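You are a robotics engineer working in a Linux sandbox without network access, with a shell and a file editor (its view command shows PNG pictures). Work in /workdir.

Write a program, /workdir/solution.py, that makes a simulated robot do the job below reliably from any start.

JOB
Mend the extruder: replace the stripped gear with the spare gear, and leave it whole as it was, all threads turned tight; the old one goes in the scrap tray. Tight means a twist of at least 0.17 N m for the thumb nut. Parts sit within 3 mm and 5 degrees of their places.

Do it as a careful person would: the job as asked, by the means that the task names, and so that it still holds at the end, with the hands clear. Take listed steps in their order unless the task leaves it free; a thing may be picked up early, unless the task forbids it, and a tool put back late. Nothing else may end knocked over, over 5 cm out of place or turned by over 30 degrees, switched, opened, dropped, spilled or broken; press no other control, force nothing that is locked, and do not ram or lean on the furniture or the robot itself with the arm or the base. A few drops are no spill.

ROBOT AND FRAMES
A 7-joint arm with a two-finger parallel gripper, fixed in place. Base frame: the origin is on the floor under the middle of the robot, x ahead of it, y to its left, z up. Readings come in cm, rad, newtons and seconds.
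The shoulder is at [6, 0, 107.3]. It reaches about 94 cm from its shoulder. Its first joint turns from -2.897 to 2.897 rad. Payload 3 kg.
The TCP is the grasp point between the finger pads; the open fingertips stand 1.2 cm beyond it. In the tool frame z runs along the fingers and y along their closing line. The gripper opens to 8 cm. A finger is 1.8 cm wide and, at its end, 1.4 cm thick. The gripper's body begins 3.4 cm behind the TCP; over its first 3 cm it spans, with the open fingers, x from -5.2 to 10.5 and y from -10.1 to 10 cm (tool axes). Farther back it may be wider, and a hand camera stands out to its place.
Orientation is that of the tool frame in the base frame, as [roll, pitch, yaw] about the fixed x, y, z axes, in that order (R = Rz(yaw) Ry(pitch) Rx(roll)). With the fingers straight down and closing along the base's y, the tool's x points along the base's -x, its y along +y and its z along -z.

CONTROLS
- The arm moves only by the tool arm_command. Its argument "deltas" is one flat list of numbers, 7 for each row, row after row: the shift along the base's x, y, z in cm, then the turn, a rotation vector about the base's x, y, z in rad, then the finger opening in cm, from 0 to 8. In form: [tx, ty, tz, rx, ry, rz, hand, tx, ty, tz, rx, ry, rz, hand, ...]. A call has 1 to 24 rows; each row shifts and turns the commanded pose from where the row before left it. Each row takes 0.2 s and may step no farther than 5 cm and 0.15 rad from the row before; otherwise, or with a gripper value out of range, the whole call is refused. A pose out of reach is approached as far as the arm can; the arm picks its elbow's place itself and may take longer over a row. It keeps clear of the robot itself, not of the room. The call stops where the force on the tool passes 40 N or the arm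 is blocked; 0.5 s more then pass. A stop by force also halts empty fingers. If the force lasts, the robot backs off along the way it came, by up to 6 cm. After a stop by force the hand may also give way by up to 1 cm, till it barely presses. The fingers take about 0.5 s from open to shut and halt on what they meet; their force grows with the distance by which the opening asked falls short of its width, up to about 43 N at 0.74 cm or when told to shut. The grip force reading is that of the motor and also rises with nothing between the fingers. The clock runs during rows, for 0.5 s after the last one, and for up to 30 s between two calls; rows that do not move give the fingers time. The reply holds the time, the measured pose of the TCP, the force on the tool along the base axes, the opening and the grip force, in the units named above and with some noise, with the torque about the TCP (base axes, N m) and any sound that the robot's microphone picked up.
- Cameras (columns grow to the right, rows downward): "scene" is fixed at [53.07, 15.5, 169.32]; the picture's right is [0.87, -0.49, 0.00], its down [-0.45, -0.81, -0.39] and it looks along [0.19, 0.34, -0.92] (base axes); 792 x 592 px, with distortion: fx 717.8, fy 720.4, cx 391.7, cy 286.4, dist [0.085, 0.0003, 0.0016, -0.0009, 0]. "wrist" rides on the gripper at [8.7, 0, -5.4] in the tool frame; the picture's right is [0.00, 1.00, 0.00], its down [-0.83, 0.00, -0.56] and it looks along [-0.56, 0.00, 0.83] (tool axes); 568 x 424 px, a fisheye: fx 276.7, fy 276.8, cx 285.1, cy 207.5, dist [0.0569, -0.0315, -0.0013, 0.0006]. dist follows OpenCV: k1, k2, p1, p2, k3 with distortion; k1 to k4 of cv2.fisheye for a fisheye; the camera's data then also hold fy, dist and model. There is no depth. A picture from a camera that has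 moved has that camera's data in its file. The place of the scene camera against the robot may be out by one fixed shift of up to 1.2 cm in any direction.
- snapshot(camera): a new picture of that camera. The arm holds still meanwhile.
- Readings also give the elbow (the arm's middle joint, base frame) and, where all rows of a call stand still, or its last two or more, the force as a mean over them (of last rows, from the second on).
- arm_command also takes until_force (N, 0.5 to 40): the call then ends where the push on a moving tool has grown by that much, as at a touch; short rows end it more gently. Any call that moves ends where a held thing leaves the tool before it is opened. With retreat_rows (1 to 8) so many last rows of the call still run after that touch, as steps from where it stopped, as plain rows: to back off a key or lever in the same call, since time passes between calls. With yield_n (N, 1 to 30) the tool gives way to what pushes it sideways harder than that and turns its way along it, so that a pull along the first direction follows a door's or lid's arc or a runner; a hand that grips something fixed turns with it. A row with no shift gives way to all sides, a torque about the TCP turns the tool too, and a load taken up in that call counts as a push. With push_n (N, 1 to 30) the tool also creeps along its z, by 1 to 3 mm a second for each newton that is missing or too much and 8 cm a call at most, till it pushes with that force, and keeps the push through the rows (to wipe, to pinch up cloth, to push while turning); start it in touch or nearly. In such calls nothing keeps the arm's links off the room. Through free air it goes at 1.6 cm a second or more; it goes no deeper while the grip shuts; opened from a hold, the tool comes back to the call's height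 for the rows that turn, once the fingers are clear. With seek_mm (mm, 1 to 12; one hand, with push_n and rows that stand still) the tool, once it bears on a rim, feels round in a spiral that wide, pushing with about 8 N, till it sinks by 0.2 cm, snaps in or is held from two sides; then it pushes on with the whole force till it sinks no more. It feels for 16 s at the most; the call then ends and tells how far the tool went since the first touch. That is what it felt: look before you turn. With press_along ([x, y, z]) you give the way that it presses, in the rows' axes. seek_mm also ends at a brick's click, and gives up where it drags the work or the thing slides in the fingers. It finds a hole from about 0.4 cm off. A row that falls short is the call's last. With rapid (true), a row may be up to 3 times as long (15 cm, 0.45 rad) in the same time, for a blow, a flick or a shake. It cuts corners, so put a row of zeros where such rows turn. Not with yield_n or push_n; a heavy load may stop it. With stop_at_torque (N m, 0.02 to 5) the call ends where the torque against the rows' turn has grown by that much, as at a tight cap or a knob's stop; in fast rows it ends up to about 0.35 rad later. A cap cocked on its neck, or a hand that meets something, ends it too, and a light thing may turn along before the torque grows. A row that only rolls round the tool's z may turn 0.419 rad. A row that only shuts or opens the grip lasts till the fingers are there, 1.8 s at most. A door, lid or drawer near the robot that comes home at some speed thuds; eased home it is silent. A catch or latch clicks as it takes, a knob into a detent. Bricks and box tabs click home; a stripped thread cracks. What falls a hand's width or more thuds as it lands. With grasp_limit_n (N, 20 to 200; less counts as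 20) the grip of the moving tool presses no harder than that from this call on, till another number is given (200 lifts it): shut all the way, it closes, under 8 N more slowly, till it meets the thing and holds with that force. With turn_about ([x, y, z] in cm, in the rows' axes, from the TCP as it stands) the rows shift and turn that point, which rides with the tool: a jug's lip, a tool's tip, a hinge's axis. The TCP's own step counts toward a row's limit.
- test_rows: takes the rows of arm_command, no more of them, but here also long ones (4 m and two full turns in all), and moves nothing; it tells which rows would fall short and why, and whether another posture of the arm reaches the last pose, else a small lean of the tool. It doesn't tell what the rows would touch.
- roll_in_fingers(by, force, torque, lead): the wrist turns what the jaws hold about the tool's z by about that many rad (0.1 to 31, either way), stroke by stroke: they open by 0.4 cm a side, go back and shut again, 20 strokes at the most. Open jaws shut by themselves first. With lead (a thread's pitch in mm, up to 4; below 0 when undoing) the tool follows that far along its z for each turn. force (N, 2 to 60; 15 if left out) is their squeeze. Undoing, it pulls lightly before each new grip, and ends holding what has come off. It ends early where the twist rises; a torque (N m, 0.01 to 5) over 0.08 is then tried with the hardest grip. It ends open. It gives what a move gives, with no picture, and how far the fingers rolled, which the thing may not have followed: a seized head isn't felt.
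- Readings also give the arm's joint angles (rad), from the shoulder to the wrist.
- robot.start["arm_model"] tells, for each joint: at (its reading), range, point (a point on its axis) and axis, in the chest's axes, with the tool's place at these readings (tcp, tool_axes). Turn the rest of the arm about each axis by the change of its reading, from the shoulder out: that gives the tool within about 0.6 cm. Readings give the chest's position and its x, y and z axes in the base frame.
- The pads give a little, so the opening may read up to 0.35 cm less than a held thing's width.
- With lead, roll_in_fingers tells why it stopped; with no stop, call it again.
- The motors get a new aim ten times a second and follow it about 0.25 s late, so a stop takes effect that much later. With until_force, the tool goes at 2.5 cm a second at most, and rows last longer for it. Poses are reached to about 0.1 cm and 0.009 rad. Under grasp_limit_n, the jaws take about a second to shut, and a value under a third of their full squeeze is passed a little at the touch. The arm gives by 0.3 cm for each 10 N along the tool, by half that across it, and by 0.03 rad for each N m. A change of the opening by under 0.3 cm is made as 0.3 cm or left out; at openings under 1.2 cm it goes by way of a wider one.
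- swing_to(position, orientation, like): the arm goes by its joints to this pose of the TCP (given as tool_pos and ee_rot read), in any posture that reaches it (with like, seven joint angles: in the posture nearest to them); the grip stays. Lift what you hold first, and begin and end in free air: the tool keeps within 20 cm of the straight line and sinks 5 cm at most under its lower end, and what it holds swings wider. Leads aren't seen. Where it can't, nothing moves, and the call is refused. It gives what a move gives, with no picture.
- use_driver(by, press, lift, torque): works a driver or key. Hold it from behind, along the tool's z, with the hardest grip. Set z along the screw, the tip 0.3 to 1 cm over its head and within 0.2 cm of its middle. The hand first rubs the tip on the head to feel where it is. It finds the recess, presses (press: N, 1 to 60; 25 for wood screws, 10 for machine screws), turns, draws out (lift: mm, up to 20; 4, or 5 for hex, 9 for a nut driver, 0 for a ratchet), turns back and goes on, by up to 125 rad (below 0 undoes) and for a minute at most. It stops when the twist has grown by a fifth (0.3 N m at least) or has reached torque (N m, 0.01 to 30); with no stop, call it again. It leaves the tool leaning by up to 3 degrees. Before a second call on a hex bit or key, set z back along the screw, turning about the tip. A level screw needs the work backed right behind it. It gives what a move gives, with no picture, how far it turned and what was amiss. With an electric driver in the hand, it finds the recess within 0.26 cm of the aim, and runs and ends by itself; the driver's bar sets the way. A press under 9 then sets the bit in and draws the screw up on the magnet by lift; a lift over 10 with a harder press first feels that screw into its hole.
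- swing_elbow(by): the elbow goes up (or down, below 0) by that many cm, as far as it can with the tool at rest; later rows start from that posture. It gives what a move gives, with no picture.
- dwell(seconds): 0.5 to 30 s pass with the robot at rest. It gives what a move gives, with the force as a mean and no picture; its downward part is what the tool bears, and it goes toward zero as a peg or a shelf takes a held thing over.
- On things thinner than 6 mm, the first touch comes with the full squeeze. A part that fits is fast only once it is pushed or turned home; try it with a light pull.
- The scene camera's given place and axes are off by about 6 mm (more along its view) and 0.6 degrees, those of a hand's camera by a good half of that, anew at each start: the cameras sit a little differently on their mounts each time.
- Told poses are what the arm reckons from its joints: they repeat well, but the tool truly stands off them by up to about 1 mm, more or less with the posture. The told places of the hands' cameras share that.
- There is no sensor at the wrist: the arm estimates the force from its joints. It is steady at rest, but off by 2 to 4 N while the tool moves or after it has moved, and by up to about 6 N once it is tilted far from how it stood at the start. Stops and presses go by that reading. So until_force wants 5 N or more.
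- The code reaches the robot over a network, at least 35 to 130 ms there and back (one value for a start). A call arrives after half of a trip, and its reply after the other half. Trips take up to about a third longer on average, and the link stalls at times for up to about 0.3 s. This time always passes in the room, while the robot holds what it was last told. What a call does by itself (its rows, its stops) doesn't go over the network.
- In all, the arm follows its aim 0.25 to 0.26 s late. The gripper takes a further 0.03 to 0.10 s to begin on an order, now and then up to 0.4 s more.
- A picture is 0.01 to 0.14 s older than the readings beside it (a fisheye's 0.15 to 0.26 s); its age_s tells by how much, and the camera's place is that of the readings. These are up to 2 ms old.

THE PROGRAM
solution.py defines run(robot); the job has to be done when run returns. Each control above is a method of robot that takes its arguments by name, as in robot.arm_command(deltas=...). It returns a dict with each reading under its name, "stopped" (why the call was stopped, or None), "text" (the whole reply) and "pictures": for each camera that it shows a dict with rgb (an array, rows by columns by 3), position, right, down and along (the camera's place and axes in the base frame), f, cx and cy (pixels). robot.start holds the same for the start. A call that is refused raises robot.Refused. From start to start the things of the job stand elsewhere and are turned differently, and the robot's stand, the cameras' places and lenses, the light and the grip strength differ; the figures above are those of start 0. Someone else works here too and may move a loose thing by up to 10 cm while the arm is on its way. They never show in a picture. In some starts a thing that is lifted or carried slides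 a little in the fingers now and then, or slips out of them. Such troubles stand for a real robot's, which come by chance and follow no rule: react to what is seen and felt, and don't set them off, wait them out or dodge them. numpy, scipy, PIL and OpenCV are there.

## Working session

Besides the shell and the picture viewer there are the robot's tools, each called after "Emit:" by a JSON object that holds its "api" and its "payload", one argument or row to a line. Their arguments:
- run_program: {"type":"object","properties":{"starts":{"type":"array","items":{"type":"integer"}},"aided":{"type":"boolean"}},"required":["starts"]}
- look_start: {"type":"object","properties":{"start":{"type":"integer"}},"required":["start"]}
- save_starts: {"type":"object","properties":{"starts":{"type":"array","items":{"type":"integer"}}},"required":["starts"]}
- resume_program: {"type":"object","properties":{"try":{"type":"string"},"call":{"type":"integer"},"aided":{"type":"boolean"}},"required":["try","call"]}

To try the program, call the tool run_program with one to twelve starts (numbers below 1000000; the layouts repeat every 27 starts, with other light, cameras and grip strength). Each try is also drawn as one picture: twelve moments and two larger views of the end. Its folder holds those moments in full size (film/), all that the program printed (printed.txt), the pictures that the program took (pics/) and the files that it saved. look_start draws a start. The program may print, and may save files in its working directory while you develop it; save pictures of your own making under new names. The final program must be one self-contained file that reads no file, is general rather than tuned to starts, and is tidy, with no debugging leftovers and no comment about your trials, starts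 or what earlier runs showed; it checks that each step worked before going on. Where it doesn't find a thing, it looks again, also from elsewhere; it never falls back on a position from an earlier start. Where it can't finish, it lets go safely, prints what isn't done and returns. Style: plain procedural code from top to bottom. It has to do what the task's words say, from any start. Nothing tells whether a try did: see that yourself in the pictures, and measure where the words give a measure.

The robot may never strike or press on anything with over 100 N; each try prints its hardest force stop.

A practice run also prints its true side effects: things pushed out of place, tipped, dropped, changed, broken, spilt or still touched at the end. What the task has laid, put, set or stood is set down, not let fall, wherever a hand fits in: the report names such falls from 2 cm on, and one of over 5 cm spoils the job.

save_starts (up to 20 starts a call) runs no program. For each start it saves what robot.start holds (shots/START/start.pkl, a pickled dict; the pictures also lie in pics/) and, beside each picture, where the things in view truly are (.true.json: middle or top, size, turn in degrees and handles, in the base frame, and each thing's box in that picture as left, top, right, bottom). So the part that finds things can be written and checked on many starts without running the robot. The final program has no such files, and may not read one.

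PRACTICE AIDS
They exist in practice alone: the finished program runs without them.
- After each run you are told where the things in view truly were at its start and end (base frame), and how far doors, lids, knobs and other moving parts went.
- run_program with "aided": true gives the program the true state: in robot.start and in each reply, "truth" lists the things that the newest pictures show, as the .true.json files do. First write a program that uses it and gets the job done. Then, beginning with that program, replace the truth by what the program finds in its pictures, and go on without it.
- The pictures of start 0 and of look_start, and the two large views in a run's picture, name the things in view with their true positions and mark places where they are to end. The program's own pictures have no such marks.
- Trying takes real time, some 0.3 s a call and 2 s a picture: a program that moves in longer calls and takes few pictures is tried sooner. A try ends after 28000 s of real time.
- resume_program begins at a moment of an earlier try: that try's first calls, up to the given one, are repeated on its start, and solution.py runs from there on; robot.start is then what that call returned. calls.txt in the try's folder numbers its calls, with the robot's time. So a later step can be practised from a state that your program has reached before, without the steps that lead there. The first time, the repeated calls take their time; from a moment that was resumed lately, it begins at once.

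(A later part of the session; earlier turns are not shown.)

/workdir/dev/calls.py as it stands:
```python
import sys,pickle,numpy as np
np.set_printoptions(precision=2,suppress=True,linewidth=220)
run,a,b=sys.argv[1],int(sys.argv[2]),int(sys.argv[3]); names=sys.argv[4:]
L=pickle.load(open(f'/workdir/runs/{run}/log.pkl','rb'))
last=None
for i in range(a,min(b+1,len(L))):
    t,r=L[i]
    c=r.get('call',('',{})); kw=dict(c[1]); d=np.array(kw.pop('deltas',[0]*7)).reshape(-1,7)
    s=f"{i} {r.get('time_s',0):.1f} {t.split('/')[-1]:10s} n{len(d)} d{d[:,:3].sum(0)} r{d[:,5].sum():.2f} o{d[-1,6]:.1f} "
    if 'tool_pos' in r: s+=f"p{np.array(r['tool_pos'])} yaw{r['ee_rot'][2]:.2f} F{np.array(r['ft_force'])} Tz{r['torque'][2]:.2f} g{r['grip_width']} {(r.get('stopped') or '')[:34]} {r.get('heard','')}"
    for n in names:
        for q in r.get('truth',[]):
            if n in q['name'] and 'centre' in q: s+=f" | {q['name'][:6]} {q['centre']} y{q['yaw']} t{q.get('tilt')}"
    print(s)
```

```bash
cd /workdir/dev; grep -n "undo_nut\|take_off" ../runs/014_start61/trace.txt | head -5 | cut -c1-160; head -8 ../runs/014_start66/trace.txt | cut -c1-150; a=$(grep "done undo_nut second" ../runs/014_start61/trace.txt | cut -d' ' -f1); python3 calls.py 014_start61 $((a-14)) $((a+2)) stand nut | sed 's/| thumb  \[5[0-9.]*, 5[0-9.]*, 76.7\] y[-0-9.]* t0//' | cut -c1-230
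```

```text
5:73 164s done undo_nut first nut  [46.89 44.12 88.55]
6:74 165s done take_off first nut  [46.94 44.08 91.03]
11:131 288s done undo_nut second nut  [58.31 37.96 88.25]
12:132 290s done take_off second nut  [58.13 38.18 90.93]
22 34s calib 0 [0. 0. 0. 0. 0. 0.]
44 89s calib 0 [0. 0. 0. 0. 0. 0.]
66 142s calib 0 [0. 0. 0. 0. 0. 0.]
88 194s calib 0 [0. 0. 0. 0. 0. 0.]
110 249s calib 0 [0. 0. 0. 0. 0. 0.]
132 302s calib 0 [0. 0. 0. 0. 0. 0.]
154 355s calib 0 [0. 0. 0. 0. 0. 0.]
176 410s calib 0 [0. 0. 0. 0. 0. 0.]
117 251.5 nut_stroke n8 d[0.   0.   0.05] r3.00 o0.0 p[58.39 38.04 87.68] yaw-1.01 F[ 4.5 -3.5 -0.7] Tz-0.10 g2.27   | extrud [52.6, 41.1, 81.5] y-27.0 t0 | thumb  [61.9, 50.2, 76.7] y141.0 t0 | thumb  [58.3, 38.2, 86.9] y-75.0 t0
118 255.3 regrip_nut n12 d[0. 0. 0.] r-3.00 o0.0 p[58.19 38.18 87.75] yaw2.27 F[-0.1  0.1  0.3] Tz-0.05 g2.31   | extrud [52.6, 41.0, 81.5] y-28.0 t0 | thumb  [61.9, 50.2, 76.7] y141.0 t0 | thumb  [58.3, 38.1, 86.9] y-73.0 t0
119 257.5 nut_stroke n8 d[0.   0.   0.05] r3.00 o0.0 p[58.45 37.99 87.82] yaw-1.00 F[ 3.2 -1.4 -0.1] Tz-0.13 g2.31   | extrud [52.7, 41.1, 81.5] y-27.0 t0 | thumb  [61.9, 50.2, 76.7] y141.0 t0 | thumb  [58.3, 38.2, 86.9] y99.0 t0
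120 261.8 regrip_nut n12 d[ 0.    0.   -0.01] r-3.00 o0.0 p[58.22 38.12 87.84] yaw2.28 F[1.7 0.  1.1] Tz-0.03 g2.31   | extrud [52.7, 41.0, 81.5] y-28.0 t0 | thumb  [61.9, 50.2, 76.7] y141.0 t0 | thumb  [58.3, 38.0, 86.9] y102.0 t
121 264.0 nut_stroke n8 d[0.   0.   0.05] r3.00 o0.0 p[58.49 37.93 87.88] yaw-1.01 F[ 6.4 -4.4  0.3] Tz0.03 g2.31   | extrud [52.7, 41.1, 81.5] y-27.0 t0 | thumb  [61.9, 50.2, 76.7] y141.0 t0 | thumb  [58.4, 38.1, 87.0] y-86.0 t0
122 268.0 regrip_nut n12 d[0. 0. 0.] r-3.00 o0.0 p[58.17 38.17 87.86] yaw2.27 F[-1.7 -0.3  0.1] Tz-0.04 g2.31   | extrud [52.7, 41.0, 81.5] y-28.0 t0 | thumb  [61.9, 50.2, 76.7] y141.0 t0 | thumb  [58.3, 38.0, 87.0] y-85.0 t0
123 270.1 nut_stroke n8 d[0.   0.   0.05] r3.00 o0.0 p[58.55 37.91 87.92] yaw-1.01 F[ 6.6 -5.2  0.1] Tz-0.09 g2.31   | extrud [52.7, 41.1, 81.5] y-27.0 t0 | thumb  [61.9, 50.2, 76.7] y141.0 t0 | thumb  [58.4, 38.2, 87.0] y87.0 t0
124 274.7 regrip_nut n12 d[0. 0. 0.] r-3.00 o0.0 p[58.18 38.14 87.87] yaw2.27 F[0.4 0.5 1. ] Tz-0.06 g2.27   | extrud [52.7, 40.9, 81.5] y-28.0 t0 | thumb  [61.9, 50.2, 76.7] y141.0 t0 | thumb  [58.4, 38.0, 87.0] y87.0 t0
125 276.8 nut_stroke n8 d[0.   0.   0.05] r3.00 o0.0 p[58.51 37.88 87.96] yaw-1.01 F[ 6.9 -4.   0.6] Tz0.08 g2.27   | extrud [52.7, 41.1, 81.5] y-27.0 t0 | thumb  [61.9, 50.2, 76.7] y141.0 t0 | thumb  [58.4, 38.2, 87.1] y-101.0 t0
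126 278.0 move       n3 d[0.   0.   0.14] r0.00 o0.0 p[58.45 37.88 88.03] yaw-1.01 F[ 5.2 -4.1 -1.7] Tz-0.13 g2.27   | extrud [52.7, 41.1, 81.5] y-27.0 t0 | thumb  [61.9, 50.2, 76.7] y141.0 t0 | thumb  [58.3, 38.2, 87.2] y-101.0 t
127 278.8 move       n1 d[ 0.    0.   -0.14] r0.00 o0.0 p[58.46 37.87 88.  ] yaw-1.01 F[ 6.2 -4.9  0. ] Tz-0.14 g2.27   | extrud [52.7, 41.0, 81.5] y-27.0 t0 | thumb  [61.9, 50.2, 76.7] y141.0 t0 | thumb  [58.3, 38.1, 87.1] y-101.
128 283.1 regrip_nut n12 d[0. 0. 0.] r-3.00 o0.0 p[58.17 38.19 87.93] yaw2.27 F[-1.9  0.1  0.9] Tz-0.06 g2.27   | extrud [52.7, 41.0, 81.5] y-28.0 t0 | thumb  [61.9, 50.2, 76.7] y141.0 t0 | thumb  [58.4, 38.0, 87.1] y-98.0 t0
129 285.3 nut_stroke n8 d[0.   0.   0.05] r3.00 o0.0 p[58.5  37.88 88.02] yaw-1.01 F[ 5.7 -2.7 -0.5] Tz-0.10 g2.27   | extrud [52.7, 41.0, 81.5] y-27.0 t0 | thumb  [61.9, 50.2, 76.7] y141.0 t0 | thumb  [58.3, 38.1, 87.1] y74.0 t0
130 286.5 move       n3 d[0.   0.   0.14] r0.00 o0.0 p[58.43 37.91 88.12] yaw-1.01 F[ 5.3 -3.8 -2.1] Tz-0.10 g2.27   | extrud [52.6, 41.1, 81.5] y-27.0 t0 | thumb  [61.9, 50.2, 76.7] y141.0 t0 | thumb  [58.3, 38.2, 87.2] y74.0 t0
131 287.9 feel_to    n4 d[0.   0.   0.36] r0.00 o0.0 p[58.31 37.96 88.25] yaw-1.01 F[ 2.6 -2.1 -4.8] Tz-0.13 g2.27   | extrud [52.6, 41.1, 81.6] y-27.0 t1 | thumb  [61.9, 50.2, 76.7] y141.0 t0 | thumb  [58.2, 38.2, 87.4] y74.0 t1
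132 289.6 feel_to    n6 d[0.   0.   2.52] r0.00 o0.0 p[58.13 38.18 90.93] yaw-1.01 F[ -4.1   0.2 -11.7] Tz-0.11 g2.27   | extrud [53.4, 40.5, 83.1] y-26.0 t12 | thumb  [61.9, 50.2, 76.7] y141.0 t0 | thumb  [58.0, 38.4, 90.0] y77.0
133 293.9 drop       n6 d[14.57 -7.71  0.  ] r-0.70 o3.6 p[72.77 30.45 90.98] yaw-1.72 F[-2.1 -0.2  0.5] Tz-0.04 g3.6   | extrud [61.1, 35.3, 82.3] y-28.0 t12 | thumb  [61.9, 50.2, 76.7] y141.0 t0 | thumb  [66.2, 31.3, 87.8] y62.0
```

```bash
cd /workdir && ls && wc -l src/*.py && cat build.sh && cat src/a_head.py src/b_pictures.py src/c_models.py
```

```text
__pycache__
build.sh
dev
pics
runs
shots
solution.py
src
src_v0
src_v1
src_v2
start0
summ.py
   52 src/a_head.py
  129 src/b_pictures.py
  242 src/c_models.py
  135 src/d_motion.py
  205 src/e_bench.py
  117 src/f_finding.py
  239 src/g_handling.py
   46 src/z_run.py
 1165 total
#!/bin/bash
# build.sh [experiment file]  -> solution.py with dev wrapper;  build.sh final -> clean
cd /workdir
if [ "$1" = final ]; then cat src/*.py > solution.py
elif [ -n "$1" ]; then cat src/[a-y]_*.py "$@" dev/wrap.py > solution.py
else cat src/*.py dev/wrap.py > solution.py; fi
python3 -m py_compile solution.py && wc -l solution.py
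"""Mend the extruder: take it apart, scrap the stripped gear, build it up again with the spare.

Lengths are in cm, angles in rad, places in the robot's base frame. A pose is (x, y, z, yaw).
A heading is the direction in which the hand camera faces while the fingers point down.
"""
import cv2
import numpy as np
from scipy import ndimage
from scipy.spatial.transform import Rotation

TABLE = 76.0
SHOULDER = np.array([6.0, 0.0])
PLATE = 5.6                    # top of the stand's yellow plate over the table
CARRY = 91.0                   # at this height of the TCP a held part clears the extruder
UP = np.array([0.0, 0.0, 1.0])

state = {}


class Trouble(Exception):
    """The job cannot go on."""


class Mishap(Exception):
    """A step went wrong and has to be done again."""


def unit(angle):
    return np.array([np.cos(angle), np.sin(angle)])


def wrap(angle, period=2 * np.pi):
    return (angle + period / 2) % period - period / 2


def turned(points, angle):
    c, s = np.cos(angle), np.sin(angle)
    return np.asarray(points, float) @ np.array([[c, s], [-s, c]])


def bearing_of(xy):
    xy = np.asarray(xy)
    return np.arctan2(xy[..., 1] - SHOULDER[1], xy[..., 0] - SHOULDER[0])


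def radius_of(xy):
    return np.linalg.norm(np.asarray(xy)[..., :2] - SHOULDER, axis=-1)


def polar(radius, bearing, z):
    return np.array([*(SHOULDER + radius * unit(bearing)), z])


# ---------------------------------------------------------------- pictures

def make_view(picture, opening=None):
    """A picture with its colours taken relative to the wood, and a mask of its usable pixels."""
    view = dict(picture)
    view["axes"] = np.array([picture["right"], picture["down"], picture["along"]], float)
    view["position"] = np.array(picture["position"], float)
    logs = np.log(cv2.GaussianBlur(picture["rgb"].astype(np.float32), (0, 0), 0.7) + 8)
    tint = np.dstack([logs[..., 0] - logs[..., 1], logs[..., 1] - logs[..., 2], logs.mean(-1)])
    woody = (abs(tint[..., 0] - 0.22) < 0.2) & (abs(tint[..., 1] - 0.3) < 0.22) & (tint[..., 2] > 3.6)
    view["tint"] = tint - np.median(tint[woody] if woody.any() else tint.reshape(-1, 3), axis=0)
    view["usable"] = np.ones(tint.shape[:2], np.uint8)
    if picture["model"] == "fisheye":
        mask_hand(view, opening)
    return view


def lens(view, q):
    """Pixels of points that are given in the camera's own frame."""
    k = view["dist"]
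    if view["model"] == "fisheye":
        r = np.hypot(q[..., 0], q[..., 1]) + 1e-9
        angle = np.minimum(np.arctan2(r, q[..., 2]), 1.5)
        a2 = angle * angle
        scale = angle * (1 + a2 * (k[0] + a2 * (k[1] + a2 * (k[2] + a2 * k[3])))) / r
        x, y = q[..., 0] * scale, q[..., 1] * scale
    else:
        depth = np.maximum(q[..., 2], 1.0)
        x, y = np.clip(q[..., 0] / depth, -1.2, 1.2), np.clip(q[..., 1] / depth, -1.2, 1.2)
        r2 = x * x + y * y
        scale = 1 + r2 * (k[0] + r2 * (k[1] + r2 * k[4]))
        x, y = (x * scale + 2 * k[2] * x * y + k[3] * (r2 + 2 * x * x),
                y * scale + k[2] * (r2 + 2 * y * y) + 2 * k[3] * x * y)
    return np.stack([view["f"] * x + view["cx"], view["fy"] * y + view["cy"]], -1)


def camera_pose(view, mount=None):
    """The camera's place and axes; the hand camera's are corrected by the error of its mount."""
    if view["model"] != "fisheye":
        return view["position"], view["axes"]
    mount = state["mount"] if mount is None else mount
    return (view["position"] + mount[:3] @ view["axes"],
            Rotation.from_rotvec(mount[3:]).as_matrix() @ view["axes"])


def project(view, points, mount=None):
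    position, axes = camera_pose(view, mount)
    return lens(view, (np.asarray(points, float) - position) @ axes.T)


def mask_hand(view, opening):
    """Take the fingers, the gripper's body and the dark corners out of the usable pixels."""
    rows, columns = np.indices(view["usable"].shape)
    off_axis = np.hypot(columns - view["cx"], rows - view["cy"]) / view["f"]
    view["usable"][off_axis > 1.04] = 0
    hand = [[(x, y, -3.7) for x in (-9, 4.1) for y in (side, side + 1)] for side in range(-14, 14)]
    for side in (-1, 1):
        pad = [(x, side * (opening / 2 + y), z) for x in (-1.1, 1.1) for y in (-0.1, 1.7) for z in (-1.3, 1.4)]
        link = [(x, side * (opening / 2 + y), z) for x in (-1.4, 1.4)
                for y, z in ((0.9, -0.6), (1.8, 0.4), (4.9, -2.0), (5.2, -4.0), (1.2, -4.0))]
        hand += [pad, link]
    for corners in hand:
        q = (np.array(corners) - state["camera place"]) @ state["camera axes"].T - state["mount"][:3]
        cv2.fillConvexPoly(view["usable"], cv2.convexHull(lens(view, q).astype(np.int32)), 0)


def likeness(view, colour):
    """How much each pixel looks like a colour, from 0 to 1."""
    if colour not in view:
        warm, yellow, light = np.moveaxis(view["tint"], -1, 0)
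        limits = {
            "wood": [(0.1 - abs(warm - 0.02)) / 0.03, (0.17 - abs(yellow - 0.04)) / 0.05, (light + 0.95) / 0.2],
            "yellow": [(yellow - 0.3) / 0.2, (0.08 - warm) / 0.08],
            "red": [(warm - 0.45) / 0.3, (0.15 - yellow) / 0.2],
            "black": [(-0.7 - light) / 0.3, (0.1 - yellow) / 0.15, (0.15 - warm) / 0.15],
            "white": [(-0.2 - warm - yellow) / 0.1, (warm + 0.32) / 0.08, (light + 0.25) / 0.3],
            "blue": [(-0.6 - warm - yellow) / 0.3],
            "brass": [(yellow - 0.12) / 0.12, (0.35 - warm) / 0.1],
            "steel": [(-0.1 - warm - yellow) / 0.15, (0.9 + warm + yellow) / 0.2],
            "brown": [(warm - 0.05) / 0.06, (0.55 - warm) / 0.1, (0.25 - yellow) / 0.1, (-0.3 - light) / 0.25],
        }[colour]
        view[colour] = np.clip(np.min(limits, axis=0), 0, 1).astype(np.float32)
    return view[colour]


def plan_view(view, image, grid, z):
    """An image laid out on a level grid of places at height z, and where it could be seen."""
    pixels = project(view, np.dstack([grid, np.full(grid.shape[:2], z)])).astype(np.float32)
    seen = cv2.remap(view["usable"], pixels[..., 0], pixels[..., 1], cv2.INTER_NEAREST)
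    return cv2.remap(image, pixels[..., 0], pixels[..., 1], cv2.INTER_LINEAR), seen.astype(np.float32)


def colour_map(views, colour, grid, z):
    """The mean likeness to a colour, over the views that show each place."""
    maps = [plan_view(view, likeness(view, colour), grid, z) for view in views]
    return sum(value * seen for value, seen in maps) / np.maximum(sum(seen for _, seen in maps), 1)


def make_grid(centre, half, cell):
    steps = np.arange(-round(half / cell), round(half / cell) + 1) * cell
    return np.dstack(np.meshgrid(centre[0] + steps, centre[1] + steps))


def mean_within(values, stencil):
    return cv2.filter2D(values, -1, (stencil / stencil.sum()).astype(np.float32), borderType=cv2.BORDER_CONSTANT)


def smoothed(image, weight, sigma):
    """An image blurred over its weighted pixels alone."""
    blurred = cv2.GaussianBlur(image * weight, (0, 0), sigma).reshape(image.shape)
    return blurred / (cv2.GaussianBlur(weight, (0, 0), sigma).reshape(weight.shape) + 1e-6)


def spot(views, colour, z, half_size, rounding, centre, reach):
    """Rough poses of patches of a colour with that outline at that height, each with a score, the best first."""
    cell = 0.4
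    grid = make_grid(centre, reach, cell)
    found = colour_map(views, colour, grid, TABLE + z)
    yaws = np.radians(np.arange(0, 180, 5)) if max(half_size) > rounding else [0.0]
    scores = []
    for yaw in yaws:
        local = abs(turned(make_grid((0, 0), np.hypot(*half_size) + 2.5, cell), -yaw))
        outside = np.linalg.norm(np.maximum(local - half_size + rounding, 0), axis=-1) - rounding
        scores.append(mean_within(found, outside < 0) - 1.5 * mean_within(found, abs(outside - 1.4) < 0.8))
    best, turn = np.max(scores, 0), np.argmax(scores, 0)
    peaks = np.argwhere((best == ndimage.maximum_filter(best, 11)) & (best > 0.15))
    spots = [(np.array([*grid[row, column], TABLE, yaws[turn[row, column]]]), best[row, column]) for row, column in peaks]
    return sorted(spots, key=lambda found: -found[1])[:4]

# ---------------------------------------------------------------- the shapes of the things
# A shape is a list of upright prisms: (outline, low, high, name of the top, name of the side).

def disc(radius, at=(0, 0), corners=24):
    return at + radius * unit(np.arange(corners) * 2 * np.pi / corners).T


def slab(half_x, half_y, rounding, at=(0, 0)):
    """A rectangle with round corners; its sides have many points, as the fisheye bends them."""
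    points = []
    for quarter, (a, b) in enumerate([(half_x, half_y), (half_y, half_x)] * 2):
        side = np.c_[np.full(9, a), np.linspace(rounding - b, b - rounding, 9)]
        corner = (a - rounding, b - rounding) + rounding * unit(np.linspace(0, np.pi / 2, 6)[1:-1]).T
        points.append(turned(np.vstack([side, corner]), quarter * np.pi / 2))
    return np.vstack(points) + at


def wheel(teeth, first=0.0):
    """A gear's outline; its first tooth lies so many pitches from the x axis."""
    pitch_radius = 0.075 * teeth
    flank = [(-0.18, -0.14), (0.0, -0.11), (0.15, -0.04), (0.15, 0.04), (0.0, 0.11), (-0.18, 0.14)]
    return np.array([(pitch_radius + out) * unit((k + first) * 2 * np.pi / teeth + across / pitch_radius)
                     for k in range(teeth) for out, across in flank])


def mark(outline, z, name):
    return outline, z, z, name, name


def placed(shape, pose):
    return [(turned(outline, pose[3]) + pose[:2], low + pose[2], high + pose[2], top, side)
            for outline, low, high, top, side in shape]


def gear_shape(colour):
    return [(wheel(28, 0.5), 0, 1.0, colour, colour + " side"), (wheel(12), 1.0, 2.0, "small wheel", "small side"),
            mark(disc(0.24), 2.0, "bore")]


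def stand_shape():
    shape = [(slab(8.5, 5.0, 0.8), 0, 0.8, "base", "base side"),
             (slab(7.8, 3.6, 0.62), 5.15, PLATE, "plate", "plate side"),
             (disc(0.2, (-0.79, 0), 12), PLATE, 9.8, "post", "axle"),
             (disc(0.3, (2.53, 0), 12), PLATE, 9.8, "post", "axle")]
    for x in (-1, 1):
        shape += [(disc(0.58, (6.4 * x, 0), 6), PLATE, 9.1, "post", "post side"),
                  (disc(0.3, (6.4 * x, 0), 12), 9.1, 11.0, "post", "stud"),
                  (slab(0.57, 1.1, 0.05, (3.38, 2.4 * x)), PLATE, 6.47, "plate", "guide"),
                  (slab(0.35, 0.5, 0.05, (3.38, 4.0 * x)), 5.75, 6.35, "fitting", "fitting")]
        for y in (-1, 1):
            screw, ring = (7.0 * x, 2.8 * y), (-3.81 + 1.55 * x, 1.55 * y)
            shape += [(disc(0.5, screw, 8), 0.8, 5.1, "leg", "leg"),
                      (disc(0.29, screw, 12), PLATE, 5.74, "screw", "screw side"),
                      mark(disc(0.13, screw, 12), 5.74, "socket"),
                      mark(disc(0.23, ring, 12), PLATE, "ring"), mark(disc(0.14, ring, 12), PLATE, "plate")]
    return shape


NUT = [(disc(0.85), 0, 0.4, "collar", "collar side"), (disc(1.18), 0.4, 1.4, "nut", "nut side"),
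       mark(disc(0.37), 0, "bore"), mark(disc(0.37), 1.4, "bore")]
SHAPES = {
    "stand": stand_shape(),
    "tray": [(slab(4.5, 5.0, 0.7), 0, 2.5, "rim", "tray side"), mark(slab(4.15, 4.65, 0.4), 2.5, "inside")],
    "pinion": [(wheel(12), 0, 1.0, "pinion", "pinion side"), (disc(0.65), 1.0, 1.9, "pinion", "pinion side")],
    "first nut": NUT,
    "second nut": NUT,
    "cover": [(slab(7.6, 1.5, 1.0), 0, 0.8, "cover", "cover side"), mark(disc(0.78, (-3.81, 0)), 0.8, "window")],
    "spacer": [(disc(0.7), 0, 1.4, "spacer", "spacer side"), mark(disc(0.26), 1.4, "bore")],
    "bearing": [(disc(1.1), 0, 0.9, "steel", "steel side"), mark(disc(0.88), 0.9, "seal"),
                mark(disc(0.58), 0.9, "steel"), mark(disc(0.38), 0.9, "bore")],
    "drive gear": [(disc(0.8), 0, 1.0, "drive", "drive side"), (wheel(32, 0.5), 1.0, 2.0, "drive", "drive side"),
                   (disc(0.8), 2.0, 2.5, "drive", "drive side"), mark(disc(0.36), 2.5, "bore")],
    "stripped gear": gear_shape("brown"),
    "spare gear": gear_shape("white"),
}

# Where each part sits: along the stand, and its foot over the table.
SEATS = {"pinion": (-3.81, PLATE), "stripped gear": (-0.79, PLATE), "spare gear": (-0.79, PLATE),
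         "drive gear": (2.53, PLATE), "spacer": (-0.79, 7.6), "bearing": (2.53, 8.1), "cover": (0.0, 9.1),
         "first nut": (-6.4, 9.9), "second nut": (6.4, 9.9)}

# How each thing shows from afar: a colour, the height of that, and its outline's half size and rounding.
PATCHES = {"stand": ("yellow", PLATE, (7.8, 3.6), 0.6), "tray": ("red", 1.5, (4.5, 5.0), 0.7),
           "first nut": ("brass", 0.9, (1.2, 1.2), 1.2), "second nut": ("brass", 0.9, (1.2, 1.2), 1.2),
           "cover": ("black", 0.6, (7.6, 1.5), 1.0), "spacer": ("blue", 0.8, (0.8, 0.8), 0.8),
           "bearing": ("steel", 0.8, (1.1, 1.1), 1.1), "drive gear": ("red", 1.6, (2.4, 2.4), 2.4),
           "stripped gear": ("brown", 1.0, (2.1, 2.1), 2.1), "spare gear": ("white", 1.0, (2.1, 2.1), 2.1)}

# The turn after which a thing is the same again, and the steps in which its turn is sought. Round things have none.
TURNS = {"stand": (2 * np.pi, np.pi), "tray": (np.pi, np.pi / 2), "cover": (2 * np.pi, np.pi),
         "drive gear": (np.pi / 16, np.pi / 64), "stripped gear": (np.pi / 2, np.pi / 60),
         "spare gear": (np.pi / 2, np.pi / 60)}

# How each part is held: the TCP over its foot, its width between the pads, and the opening to clear it.
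GRIPS = {"first nut": (1.55, 2.3, 3.6), "second nut": (1.55, 2.3, 3.6), "cover": (1.35, 2.95, 4.4),
         "spacer": (1.4, 1.35, 3.0), "bearing": (1.35, 2.13, 3.6), "drive gear": (2.5, 5.03, 6.4),
         "stripped gear": (2.4, 2.0, 3.2), "spare gear": (2.4, 2.0, 3.4)}


def shape_of(name):
    """A thing's shape as it is now: the stand comes with the parts that sit on it."""
    shape = SHAPES[name]
    if name == "stand":
        for part, turn in state["fitted"].items():
            shape = shape + placed(SHAPES[part], (SEATS[part][0], 0, SEATS[part][1], turn))
    return shape


def seat_of(name):
    x, y, _, yaw = state["at"]["stand"]
    return np.array([*((x, y) + SEATS[name][0] * unit(yaw)), TABLE + SEATS[name][1]])


# ---------------------------------------------------------------- fitting shapes to pictures

def frame(pose):
    """The matrix of a pose. A fifth number tips it over about its y axis, a sixth then spins it about its own z."""
    matrix = np.eye(4)
    matrix[:3, :3], matrix[:3, 3] = Rotation.from_euler("ZYZ", [*pose[3:], 0, 0][:3]).as_matrix(), pose[:3]
    return matrix


def seen_from(view, matrix, mount=None):
    """From a thing's own frame to that of a view's camera."""
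    position, axes = camera_pose(view, mount)
    return np.vstack([np.c_[axes, -axes @ position], (0, 0, 0, 1)]) @ matrix


def corners_of(shape, matrix):
    corners = np.vstack([np.c_[prism[0], np.full(len(prism[0]), z)] for prism in shape for z in prism[1:3]])
    return corners @ matrix[:3, :3].T + matrix[:3, 3]


def paint(view, shape, relative, window, scale):
    """Which face of a shape each point of a window shows (0 for none), at so many points a pixel."""
    left, top, right, bottom = window
    names = sorted({name for prism in shape for name in prism[3:]})
    canvas = np.zeros(((bottom - top) * scale, (right - left) * scale), np.uint8)
    eye = np.linalg.inv(relative)[2, 3]
    shape = sorted(shape, key=lambda prism: -max(eye - prism[2], prism[1] - eye))
    pixels = (lens(view, corners_of(shape, relative)) - (left, top) + 0.5) * scale - 0.5
    rims = np.split(np.round(pixels * 16).astype(np.int32), np.cumsum([len(prism[0]) for prism in shape for _ in "lh"]))
    for (_, low, high, face_name, side_name), lower, upper in zip(shape, rims[::2], rims[1::2]):
        if high > low:
            for quad in np.stack([upper, np.roll(upper, 1, 0), np.roll(lower, 1, 0), lower], 1):
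                cv2.fillConvexPoly(canvas, quad, names.index(side_name) + 1, cv2.LINE_8, 4)
        if not low < eye < high:
            cv2.fillPoly(canvas, [upper if eye > low else lower], names.index(face_name) + 1, cv2.LINE_8, 4)
    return canvas, names


def covered_by(view, name, matrix):
    """The pixels of a view that a thing covers."""
    return paint(view, shape_of(name), seen_from(view, matrix), (0, 0, *view["usable"].shape[::-1]), 1)[0] > 0


def nudge(twist, pivot):
    """The matrix of a small shift and a small turn about a pivot."""
    matrix = np.eye(4)
    matrix[:3, :3] = Rotation.from_rotvec(twist[3:]).as_matrix()
    matrix[:3, 3] = twist[:3] + pivot - matrix[:3, :3] @ pivot
    return matrix


def compare(view, shape, relative, blur, pivot=None, ways=()):
    """Paint a shape, colour its faces to suit the picture, and compare the edges of both.

    Returns the share of the picture's edges that is explained, and the normal equations
    for the given ones of the six ways in which the shape can be nudged.
    """
    corners, limit = corners_of(shape, relative), np.array(view["usable"].shape[::-1])
    pixels = lens(view, corners)
    low = np.clip(pixels.min(0) - 4 * blur - 4, 0, limit - 8).astype(int)
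    window = left, top, right, bottom = *low, *np.clip(pixels.max(0) + 4 * blur + 4, low + 8, limit).astype(int)
    size, scale = (right - left, bottom - top), 1 if blur > 3 else 3
    usable = view["usable"][top:bottom, left:right, None].astype(np.float32)

    def edges(image, softness):
        return smoothed(image, usable, np.hypot(blur, softness)) - smoothed(image, usable, 3 * blur)

    def shrunk(image):
        return cv2.resize(image, size, interpolation=cv2.INTER_AREA)

    red, green, blue = np.moveaxis(view["rgb"][top:bottom, left:right].astype(np.float32), -1, 0)
    seen = edges(np.dstack([(red + green + blue) / 3, 1.5 * (red - green), 1.5 * (green - blue)]), 0)
    canvas, names = paint(view, shape, relative, window, scale)
    faces = np.dstack([shrunk((canvas == k + 1).astype(np.float32)) for k in range(len(names))])
    near = (cv2.GaussianBlur(faces.sum(-1), (0, 0), 1.5 * blur) > 0.03) & (usable[..., 0] > 0)
    if near.sum() < 30:
        return 0.0, np.zeros((6, 6)), np.zeros(6)
    faces, seen, weight = edges(faces, 0.8)[near], seen[near], np.ones((near.sum(), 1), np.float32)
    for _ in range(3):
        colours = np.linalg.solve(faces.T @ (weight * faces) + 0.05 * np.eye(len(names)), faces.T @ (weight * seen))
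        error = seen - faces @ colours
        spread = (error ** 2).sum(-1, keepdims=True)
        weight = 1 / (1 + spread / (4 * spread.mean()))
    palette = np.vstack([np.zeros(3), colours]).astype(np.float32)
    slopes = np.zeros((6, *error.shape))
    for k in ways:
        step = 0.6 * blur * np.linalg.norm(corners.mean(0)) / view["f"]
        step /= 1 if k < 3 else np.linalg.norm(corners.std(0))
        ahead, behind = (shrunk(palette[paint(view, shape, relative @ nudge(np.eye(6)[k] * way, pivot), window, scale)[0]])
                         for way in (step, -step))
        slopes[k] = edges(ahead - behind, 0.8)[near] / (2 * step)
    weighted = (slopes * weight).reshape(6, -1) / (spread.mean() * 20 * blur ** 2)
    return 1 - spread.sum() / (seen ** 2).sum(), weighted @ slopes.reshape(6, -1).T, weighted @ error.ravel()


def fit(views, shape, relative_of, guess, doubt, blurs):
    """The values for which the shape, at relative_of(view, values), suits the views best; and how well it suits each.

    Doubt is how far off each value's guess may be; a value without doubt stays.
    """
    guess, doubt = np.array(guess, float), np.array(doubt, float)
    values, pivot = guess.copy(), corners_of(shape, np.eye(4)).mean(0)
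    for blur in blurs:
        normal, pull, shares = np.eye(len(values)), (guess - values) / np.maximum(doubt, 1e-9), []
        for view in views:
            relative = relative_of(view, values)
            moves = [np.linalg.solve(relative, relative_of(view, values + 0.001 * way)) for way in np.diag(doubt)]
            twists = 1000 * np.array([[*(move[:3] @ (*pivot, 1) - pivot), *Rotation.from_matrix(move[:3, :3]).as_rotvec()]
                                      for move in moves])
            share, firmness, push = compare(view, shape, relative, blur, pivot, np.nonzero(abs(twists).max(0) > 1e-4)[0])
            normal, pull, shares = normal + twists @ firmness @ twists.T, pull + twists @ push, shares + [share]
        values += 1.3 * doubt * np.linalg.solve(normal, pull)
    return values, np.array(shares)


def fit_pose(views, name, guess, blurs):
    """The pose of a thing that rests at a known height, and the share of its edges that this explains."""
    pose, shares = fit(views, shape_of(name), lambda view, pose: seen_from(view, frame(pose)),
                       guess, [1, 1, 0, 0.2 * (name in TURNS)], blurs)
    return pose, shares.max()


def best_pose(views, name, poses, blur):
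    """Of several poses for a thing, the one that suits the views best."""
    shape = shape_of(name)
    shares = [sum(compare(view, shape, seen_from(view, frame(pose)), blur)[0] for view in views) for pose in poses]
    return np.array(poses[np.argmax(shares)])
```

```bash
cd /workdir && cat src/d_motion.py src/e_bench.py
```

```text
# ---------------------------------------------------------------- moving the arm

def tool_axes(heading, lean=0.0):
    """Fingers down and the camera facing along the heading; a lean tips the fingers forward."""
    return Rotation.from_euler("yz", [-lean, heading]).as_matrix() @ np.diag([-1.0, 1.0, -1.0])


def wrist_turn(heading, places):
    """How far a heading turns the wrist's last joint from the middle of its range."""
    return wrap(heading - bearing_of(places) - np.pi / 4)


def within_reach(places, heading, lean):
    along = tool_axes(heading, lean)[:, 2]
    outward = (places - (*SHOULDER, 0)) * (1, 1, 0)
    outward = outward - (outward @ along)[..., None] * along
    wrist = places - 21.4 * along - 8.8 * outward / np.linalg.norm(outward, axis=-1, keepdims=True)
    return ((np.linalg.norm(wrist - (*SHOULDER, 107.3), axis=-1) < 70.8) & (radius_of(places) > 38)
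            & (abs(wrist_turn(heading, places)) < 2.6))


def take_reading(reply):
    state["reading"] = reply
    state["tcp"] = np.array(reply["tool_pos"], float)
    state["tcp axes"] = Rotation.from_euler("xyz", reply["ee_rot"]).as_matrix()
    return reply


def heading_of(axes):
    return np.arctan2(-axes[0, 1], axes[1, 1])


def aim_from_reading():
    """Take the measured pose for the commanded one, as the robot does after a stop."""
    axes = state["tcp axes"]
    state["aim"], state["aim axes"], state["heading"] = state["tcp"].copy(), axes, heading_of(axes)
    state["lean"] = np.arctan2(axes[:2, 2] @ unit(state["heading"]), -axes[2, 2])


def line(place=None, heading=None, lean=None, opening=None, step=4.0, turn=0.135, rest=0):
    """Waypoints from the commanded pose straight to another, and so many more that rest there."""
    place = state["aim"] if place is None else place
    heading = state["heading"] if heading is None else heading
    swing = (wrist_turn(heading, place) - wrist_turn(state["heading"], state["aim"])
             + wrap(bearing_of(place) - bearing_of(state["aim"])))
    begin = np.array([*state["aim"], state["heading"], state["lean"]])
    way = np.array([*(place - state["aim"]), swing, 0 if lean is None else lean - state["lean"]])
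    count = int(np.ceil(max(np.linalg.norm(way[:3]) / step, np.linalg.norm(way[3:]) / turn, 1)))
    poses = [begin + way * min(k / count, 1) for k in range(1, count + rest + 1)]
    return [(pose[:3], pose[3], pose[4], state["opening"] if opening is None else opening) for pose in poses]


def follow(waypoints, **options):
    """Run one row for each (place, heading, lean, opening). Returns why it was stopped, if it was."""
    for first in range(0, len(waypoints), 24):
        begin, rows = state["aim"], []
        for place, heading, lean, opening in waypoints[first:first + 24]:
            shift = np.round(place - state["aim"], 2)
            turn = np.round(Rotation.from_matrix(tool_axes(heading, lean) @ state["aim axes"].T).as_rotvec(), 3)
            rows += [*shift, *turn, opening]
            state["aim"] = state["aim"] + shift
            state["aim axes"] = Rotation.from_rotvec(turn).as_matrix() @ state["aim axes"]
            state.update(heading=heading, lean=lean, opening=opening)
        reply = take_reading(state["robot"].arm_command(deltas=[float(value) for value in rows], **options))
        stopped = reply["stopped"] or next((key for key in reply if key.startswith("out of reach")), None)
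        if stopped:
            way = state["aim"] - begin
            if "row's line" in stopped and way @ way > 1e-4:
                state["aim"] = begin + way * ((state["tcp"] - begin) @ way) / (way @ way)
            else:
                aim_from_reading()
        if state["held"] and reply["grip_width"] < GRIPS[state["held"]][1] - 0.6:
            raise Mishap(f"the {state['held']} slipped from the fingers")
        if stopped:
            return stopped
    return None


def move(place=None, heading=None, lean=None, opening=None, **pace):
    """A move through free air."""
    stopped = follow(line(place, heading, lean, opening, **pace))
    if stopped:
        raise Mishap("the arm was stopped: " + stopped)


def settle(place, heading, lean):
    """Go to a pose nearby, and make up for what the arm falls short of it."""
    move(place, heading, lean, step=1.0, rest=2)
    aim_from_reading()
    move(place, heading, lean, rest=2)


def feel_to(z, force=8.0, step=0.5):
    """Go straight up or down to a height. Returns whether something was in the way."""
    return bool(follow(line(np.array([*state["aim"][:2], z]), step=step), until_force=force))


def set_grip(opening, force=25):
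    follow(line(opening=opening), grasp_limit_n=force)


def rise():
    if state["aim"][2] < CARRY - 0.3:
        move(np.array([*state["aim"][:2], CARRY]), step=2.5)


def travel(place, heading, lean, opening):
    """Up, across, and with care down to a pose."""
    if np.linalg.norm(place[:2] - state["aim"][:2]) > 1.5 or abs(wrap(heading - state["heading"])) > 0.3:
        rise()
    move(np.array([*place[:2], max(place[2], min(state["aim"][2], CARRY))]), heading, lean, opening, rest=2)
    if state["aim"][2] > place[2] + 0.3 and feel_to(place[2]):
        raise Mishap("something is in the hand's way")
    settle(place, heading, lean)


def look():
    view = make_view(state["robot"].snapshot(camera="wrist")["pictures"]["wrist"], state["reading"]["grip_width"])
    view["hand"] = np.array([*state["tcp"], heading_of(state["tcp axes"])])
    return view


def unfold(bearing):
    """Face along a bearing, high over the bench and with the elbow up."""
    place = polar(50, bearing, 106)
    follow(line(place, state["heading"] + bearing - bearing_of(state["aim"])))
    try:
        take_reading(state["robot"].swing_to(
            position=place.tolist(), orientation=Rotation.from_matrix(tool_axes(bearing)).as_euler("xyz").tolist(),
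            like=[float(bearing), 0, 0, 2.1, 0, 1.0, 0]))
        aim_from_reading()
    except state["robot"].Refused:
        move(place, bearing)


# ---------------------------------------------------------------- the bench

CELL = 0.5                     # of the bench's maps


def find_table_edge(views, centre):
    """The table's front edge as (normal, distance), or None.

    The floor is wooden as well, but only on the table do the views agree about the grain.
    """
    grid = make_grid(centre, 45, 0.25)
    grains, weights = [], []
    for view in views:
        tint, seen = plan_view(view, view["tint"] * np.float32([4, 4, 1]), grid, TABLE)
        wood = plan_view(view, likeness(view, "wood"), grid, TABLE)[0] > 0.1
        weights.append(cv2.erode(seen * wood, np.ones((5, 5)))[..., None])
        grains.append(smoothed(tint, weights[-1], 1.5) - smoothed(tint, weights[-1], 8))
    grains, weights = np.array(grains), np.array(weights)
    count = weights.sum(0)
    squares = ((grains - (grains * weights).sum(0) / np.maximum(count, 1)) ** 2 * weights).sum(0)
    known = count[..., 0] >= 2
    discord = np.log(np.clip((squares / np.maximum(count - 1, 1)).sum(-1)[known], 1e-4, 5e-3))
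    best = (0.0, None)
    for angle in bearing_of(centre) + np.radians(np.arange(-85, 85, 0.5)):
        depth = grid[known] @ unit(angle)
        slot = ((depth - depth.min()) / 0.25).astype(int)
        before = np.cumsum(np.bincount(slot))
        excess = np.cumsum(np.bincount(slot, discord - discord.mean()))
        split = excess / np.sqrt(before * (len(slot) - before) + 1) / discord.std()
        if split.max() > best[0]:
            best = (split.max(), (unit(angle), depth.min() + 0.25 * split.argmax()))
    return best[1] if best[0] > 0.4 else None


def carve_heights(views, grid):
    """How high things may stand at each place: all is empty through which some view sees wood."""
    woods = [cv2.morphologyEx((likeness(view, "wood") > 0.4) * view["usable"], cv2.MORPH_OPEN, np.ones((6, 6)))
             for view in views]
    standing = np.ones(grid.shape[:2], bool)
    heights = np.zeros(grid.shape[:2])
    for z in np.arange(0.0, 18.0, 1.0):
        standing &= sum(plan_view(view, wood, grid, TABLE + z)[0] for view, wood in zip(views, woods)) == 0
        heights[standing] = z + 1
    return heights

def map_bench(views, centre):
    """Note how high things stand round a place, and how far each place lies from the table's edge."""
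    grid = make_grid(centre, 50, CELL)
    heights = carve_heights(views, grid)
    leaning_back = 7 + 2 * CELL * ndimage.distance_transform_edt(heights > 0)
    state.update(grid=grid, heights=np.minimum(heights, leaning_back))
    state["edge"] = find_table_edge(views, centre) or state["edge"]
    for name, pose in state["at"].items():
        note(name, pose)


def cells(points):
    """The column and the row of the bench's maps for each point."""
    steps = np.round((points[..., :2] - state["grid"][0, 0]) / CELL).astype(np.int32)
    return np.clip(steps, 0, len(state["grid"]) - 1)


def heights_of(shape):
    heights = np.zeros_like(state["heights"])
    for outline, _, high, _, _ in sorted(shape, key=lambda prism: prism[2]):
        cv2.fillPoly(heights, [cells(outline)], high - TABLE)
    return heights


def note(name, pose):
    """Remember where a thing is; on the map, its own shape stands in for what the survey made of it."""
    state["at"][name] = np.array(pose)
    distance = CELL * ndimage.distance_transform_edt(heights_of(placed(shape_of(name), pose)) == 0)
    state["heights"][distance <= (3.0 if name == "stand" else 1.5)] = 0


def free_room(without=None, booked=()):
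    """For each level over the table and each place, the distance sideways to whatever comes up to it."""
    shapes = [placed(shape_of(name), pose) for name, pose in state["at"].items() if name != without]
    heights = np.max([state["heights"], *map(heights_of, [*shapes, *booked])], axis=0)
    taken = [heights > max(level - 0.7, 0) for level in np.arange(0, 16, CELL)]
    distance = ndimage.distance_transform_edt
    return CELL * np.array([distance(~mask) - distance(mask) for mask in taken])


def clearance(room, places, heading, lean, opening):
    """How far the hand stays from everything, with the TCP at each of these places."""
    fingers = [(x, side * (opening / 2 + y), z) for side in (-1, 1) for x in (-0.9, 0.9)
               for y, z in ((0, 1.2), (1.4, 1.2), (2.6, -0.5), (4.0, -1.8))]
    body = [(x, y, -3.4) for x in (-4.1, -2, 0, 2, 4.1) for y in np.linspace(-10.1, 10.1, 11)]
    stalk = [(x, y, -3.4) for x in (-5.2, 6.3, 8.4, 10.5) for y in (-2.5, 0, 2.5)]
    points = places[..., None, :] + np.array(fingers + body + stalk) @ tool_axes(heading, lean).T
    columns, rows = np.moveaxis(cells(points), -1, 0)
    levels = np.floor((points[..., 2] - TABLE) / CELL).astype(int)
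    return np.where(levels < 0, -5, room[np.clip(levels, 0, len(room) - 1), rows, columns]).min(-1)


def grip_offset(name, heading, lean):
    """From a part's foot to the TCP that holds it."""
    fingertips = GRIPS[name][0] - 1.2 + 0.9 * abs(np.sin(lean))
    return fingertips * UP - 1.2 * tool_axes(heading, lean)[:, 2]


def holds_of(name):
    """The turns of the hand against a part in which it can be held; on a gear, each pad meets two teeth."""
    if name in ("stripped gear", "spare gear"):
        return np.radians([quarter + side for quarter in range(0, 360, 90) for side in (-15, 15)])
    return np.arange(0, 2 * np.pi - 0.01, {"cover": np.pi}.get(name, np.pi / 16))


def seat_heading(name, hold):
    """The heading, along the stand, in which a part so held is turned as it belongs."""
    stand = state["at"]["stand"]
    half_turn = np.pi * (abs(wrist_turn(stand[3], stand)) > np.pi / 2)
    return stand[3] + half_turn + (wrap(hold - half_turn, TURNS[name][0]) if name in TURNS else 0)


def plan_grip(name):
    """The place, heading and lean for taking a part from the table; upright, unless it lies too far for that."""
    pose, room, best = state["at"][name], free_room(name), (0.4, None)
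    for lean in (0.0, -0.3, -0.5):
        for hold in holds_of(name):
            heading = pose[3] + hold
            place = pose[:3] + grip_offset(name, heading, lean)
            if within_reach(place, heading, lean) and abs(wrist_turn(seat_heading(name, hold), seat_of(name))) < 2.7:
                free = min(clearance(room, place, heading, lean, GRIPS[name][2]), 2.5)
                score = free + 2 * lean + 1 - 0.1 * abs(wrap(heading - state["heading"]))
                if free > 0.4 and score > best[0]:
                    best = (score, (place, heading, lean))
        if best[1]:
            return best[1]
    return None


def risk_of_ways(room, begin, ends):
    """For straight ways from a place, how long they pass over other things or along the table's edge."""
    points = begin + np.linspace(0, 1, 16)[:, None, None] * (ends - begin)
    columns, rows = np.moveaxis(cells(points), -1, 0)
    inland = points @ state["edge"][0] - state["edge"][1]
    risk = np.clip(1 - room[0, rows, columns] / 2.5, 0, 1) + np.clip(1 - inland / 5, 0, 2)
    return risk.mean(0) * np.linalg.norm(ends - begin, axis=1)


def best_parking(name, hold, lean, booked, thrifty):
    """The place and heading for setting a part down on bare table, or None.

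    It is near the stand and far from the edge and from other things; to be thrifty, it is at the end of the reach.
    """
    room, seat, best = free_room(booked=booked), seat_of(name), (-np.inf, None)
    spots = make_grid(seat, 40, 1.0).reshape(-1, 2)
    costs = 0.5 * np.linalg.norm(spots - seat[:2], axis=1) + 1.2 * risk_of_ways(room, seat[:2], spots)
    outline = np.vstack([prism[0] for prism in SHAPES[name]])
    outline = outline[::1 + len(outline) // 80]
    for heading in np.arange(0, 2 * np.pi, np.pi / 12):
        places = np.c_[spots, np.full(len(spots), TABLE)] + grip_offset(name, heading, lean)
        near = within_reach(places, heading, lean) & (radius_of(places) < 78.5 + 1.2 * np.sin(lean))
        places = places[near]
        rim = places[:, None, :2] + turned(outline, heading - hold)
        columns, rows = np.moveaxis(cells(rim), -1, 0)
        free = np.minimum(room[0, rows, columns].min(-1), clearance(room, places, heading, lean, GRIPS[name][2]))
        inland = ((rim + places[:, None, :2]) / 2 @ state["edge"][0]).min(-1) - state["edge"][1]
        score = (6 * np.minimum(free, 2.5) + 1.5 * np.minimum(inland, 9) - 1.5 * abs(wrist_turn(heading, places))
                 - costs[near] - 2 * np.maximum(radius_of(places) - 75, 0))
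        if thrifty:
            score = 0.1 * score + radius_of(rim).mean(-1) - 2 * free
        score[(free < 1.0) | (inland < 0)] = -np.inf
        if len(score) and score.max() > best[0]:
            best = (score.max(), (places[score.argmax()], heading))
    return best[1]


def plan_parking(name, hold, lean):
    """Where to set the held part down, so that there is room for the spare's grip and for the parts yet to come off."""
    fingers = [mark(slab(0.9, 4.6, 0.1), 0.1, "fingers")]
    spare = "spare gear" in state["at"] and plan_grip("spare gear")
    by_size = ("cover", "drive gear", "spare gear", "stripped gear", "first nut", "second nut", "bearing", "spacer")
    to_come = state["fitted"].keys() - {"stripped gear"} if "stripped gear" in state["fitted"] else ()
    for thrifty, others in ((False, to_come), (True, to_come), (True, ())):
        booked, plans = [placed(fingers, (*spare[0][:2], TABLE, spare[1]))] if spare and others else [], {}
        for part in by_size:
            if part == name or part in others:
                plans[part] = best_parking(part, *((hold, lean) if part == name else (0.0, 0.0)), booked, thrifty)
                if plans[part] is None:
                    break
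                booked.append(placed(SHAPES[part] + fingers, (*plans[part][0][:2], TABLE, plans[part][1])))
        else:
            return plans[name]
    raise Trouble(f"there is no room on the table for the {name}")


def plan_scrapping():
    """The place and heading for letting the stripped gear go in the tray, as low as the hand fits in."""
    tray, room, best = state["at"]["tray"], free_room("tray"), (-np.inf, None)
    spots = tray[:2] + turned(make_grid((0, 0), 0.8, 0.8).reshape(-1, 2), tray[3])
    for gap in (0.0, 0.5, 1.0):
        places = np.c_[spots, np.full(len(spots), TABLE + 0.4 + GRIPS["stripped gear"][0] + gap)]
        for heading in tray[3] + np.arange(0, 2 * np.pi, np.pi / 12):
            score = (np.minimum(clearance(room, places, heading, 0.0, 3.0), 2.5) - 1.2 * gap
                     - 0.4 * np.linalg.norm(spots - tray[:2], axis=1) - 0.1 * abs(wrap(heading - state["heading"])))
            score[~within_reach(places, heading, 0.0)] = -np.inf
            if score.max() > best[0]:
                best = (score.max(), (places[score.argmax()], heading, 0.0))
    return best[1]
```

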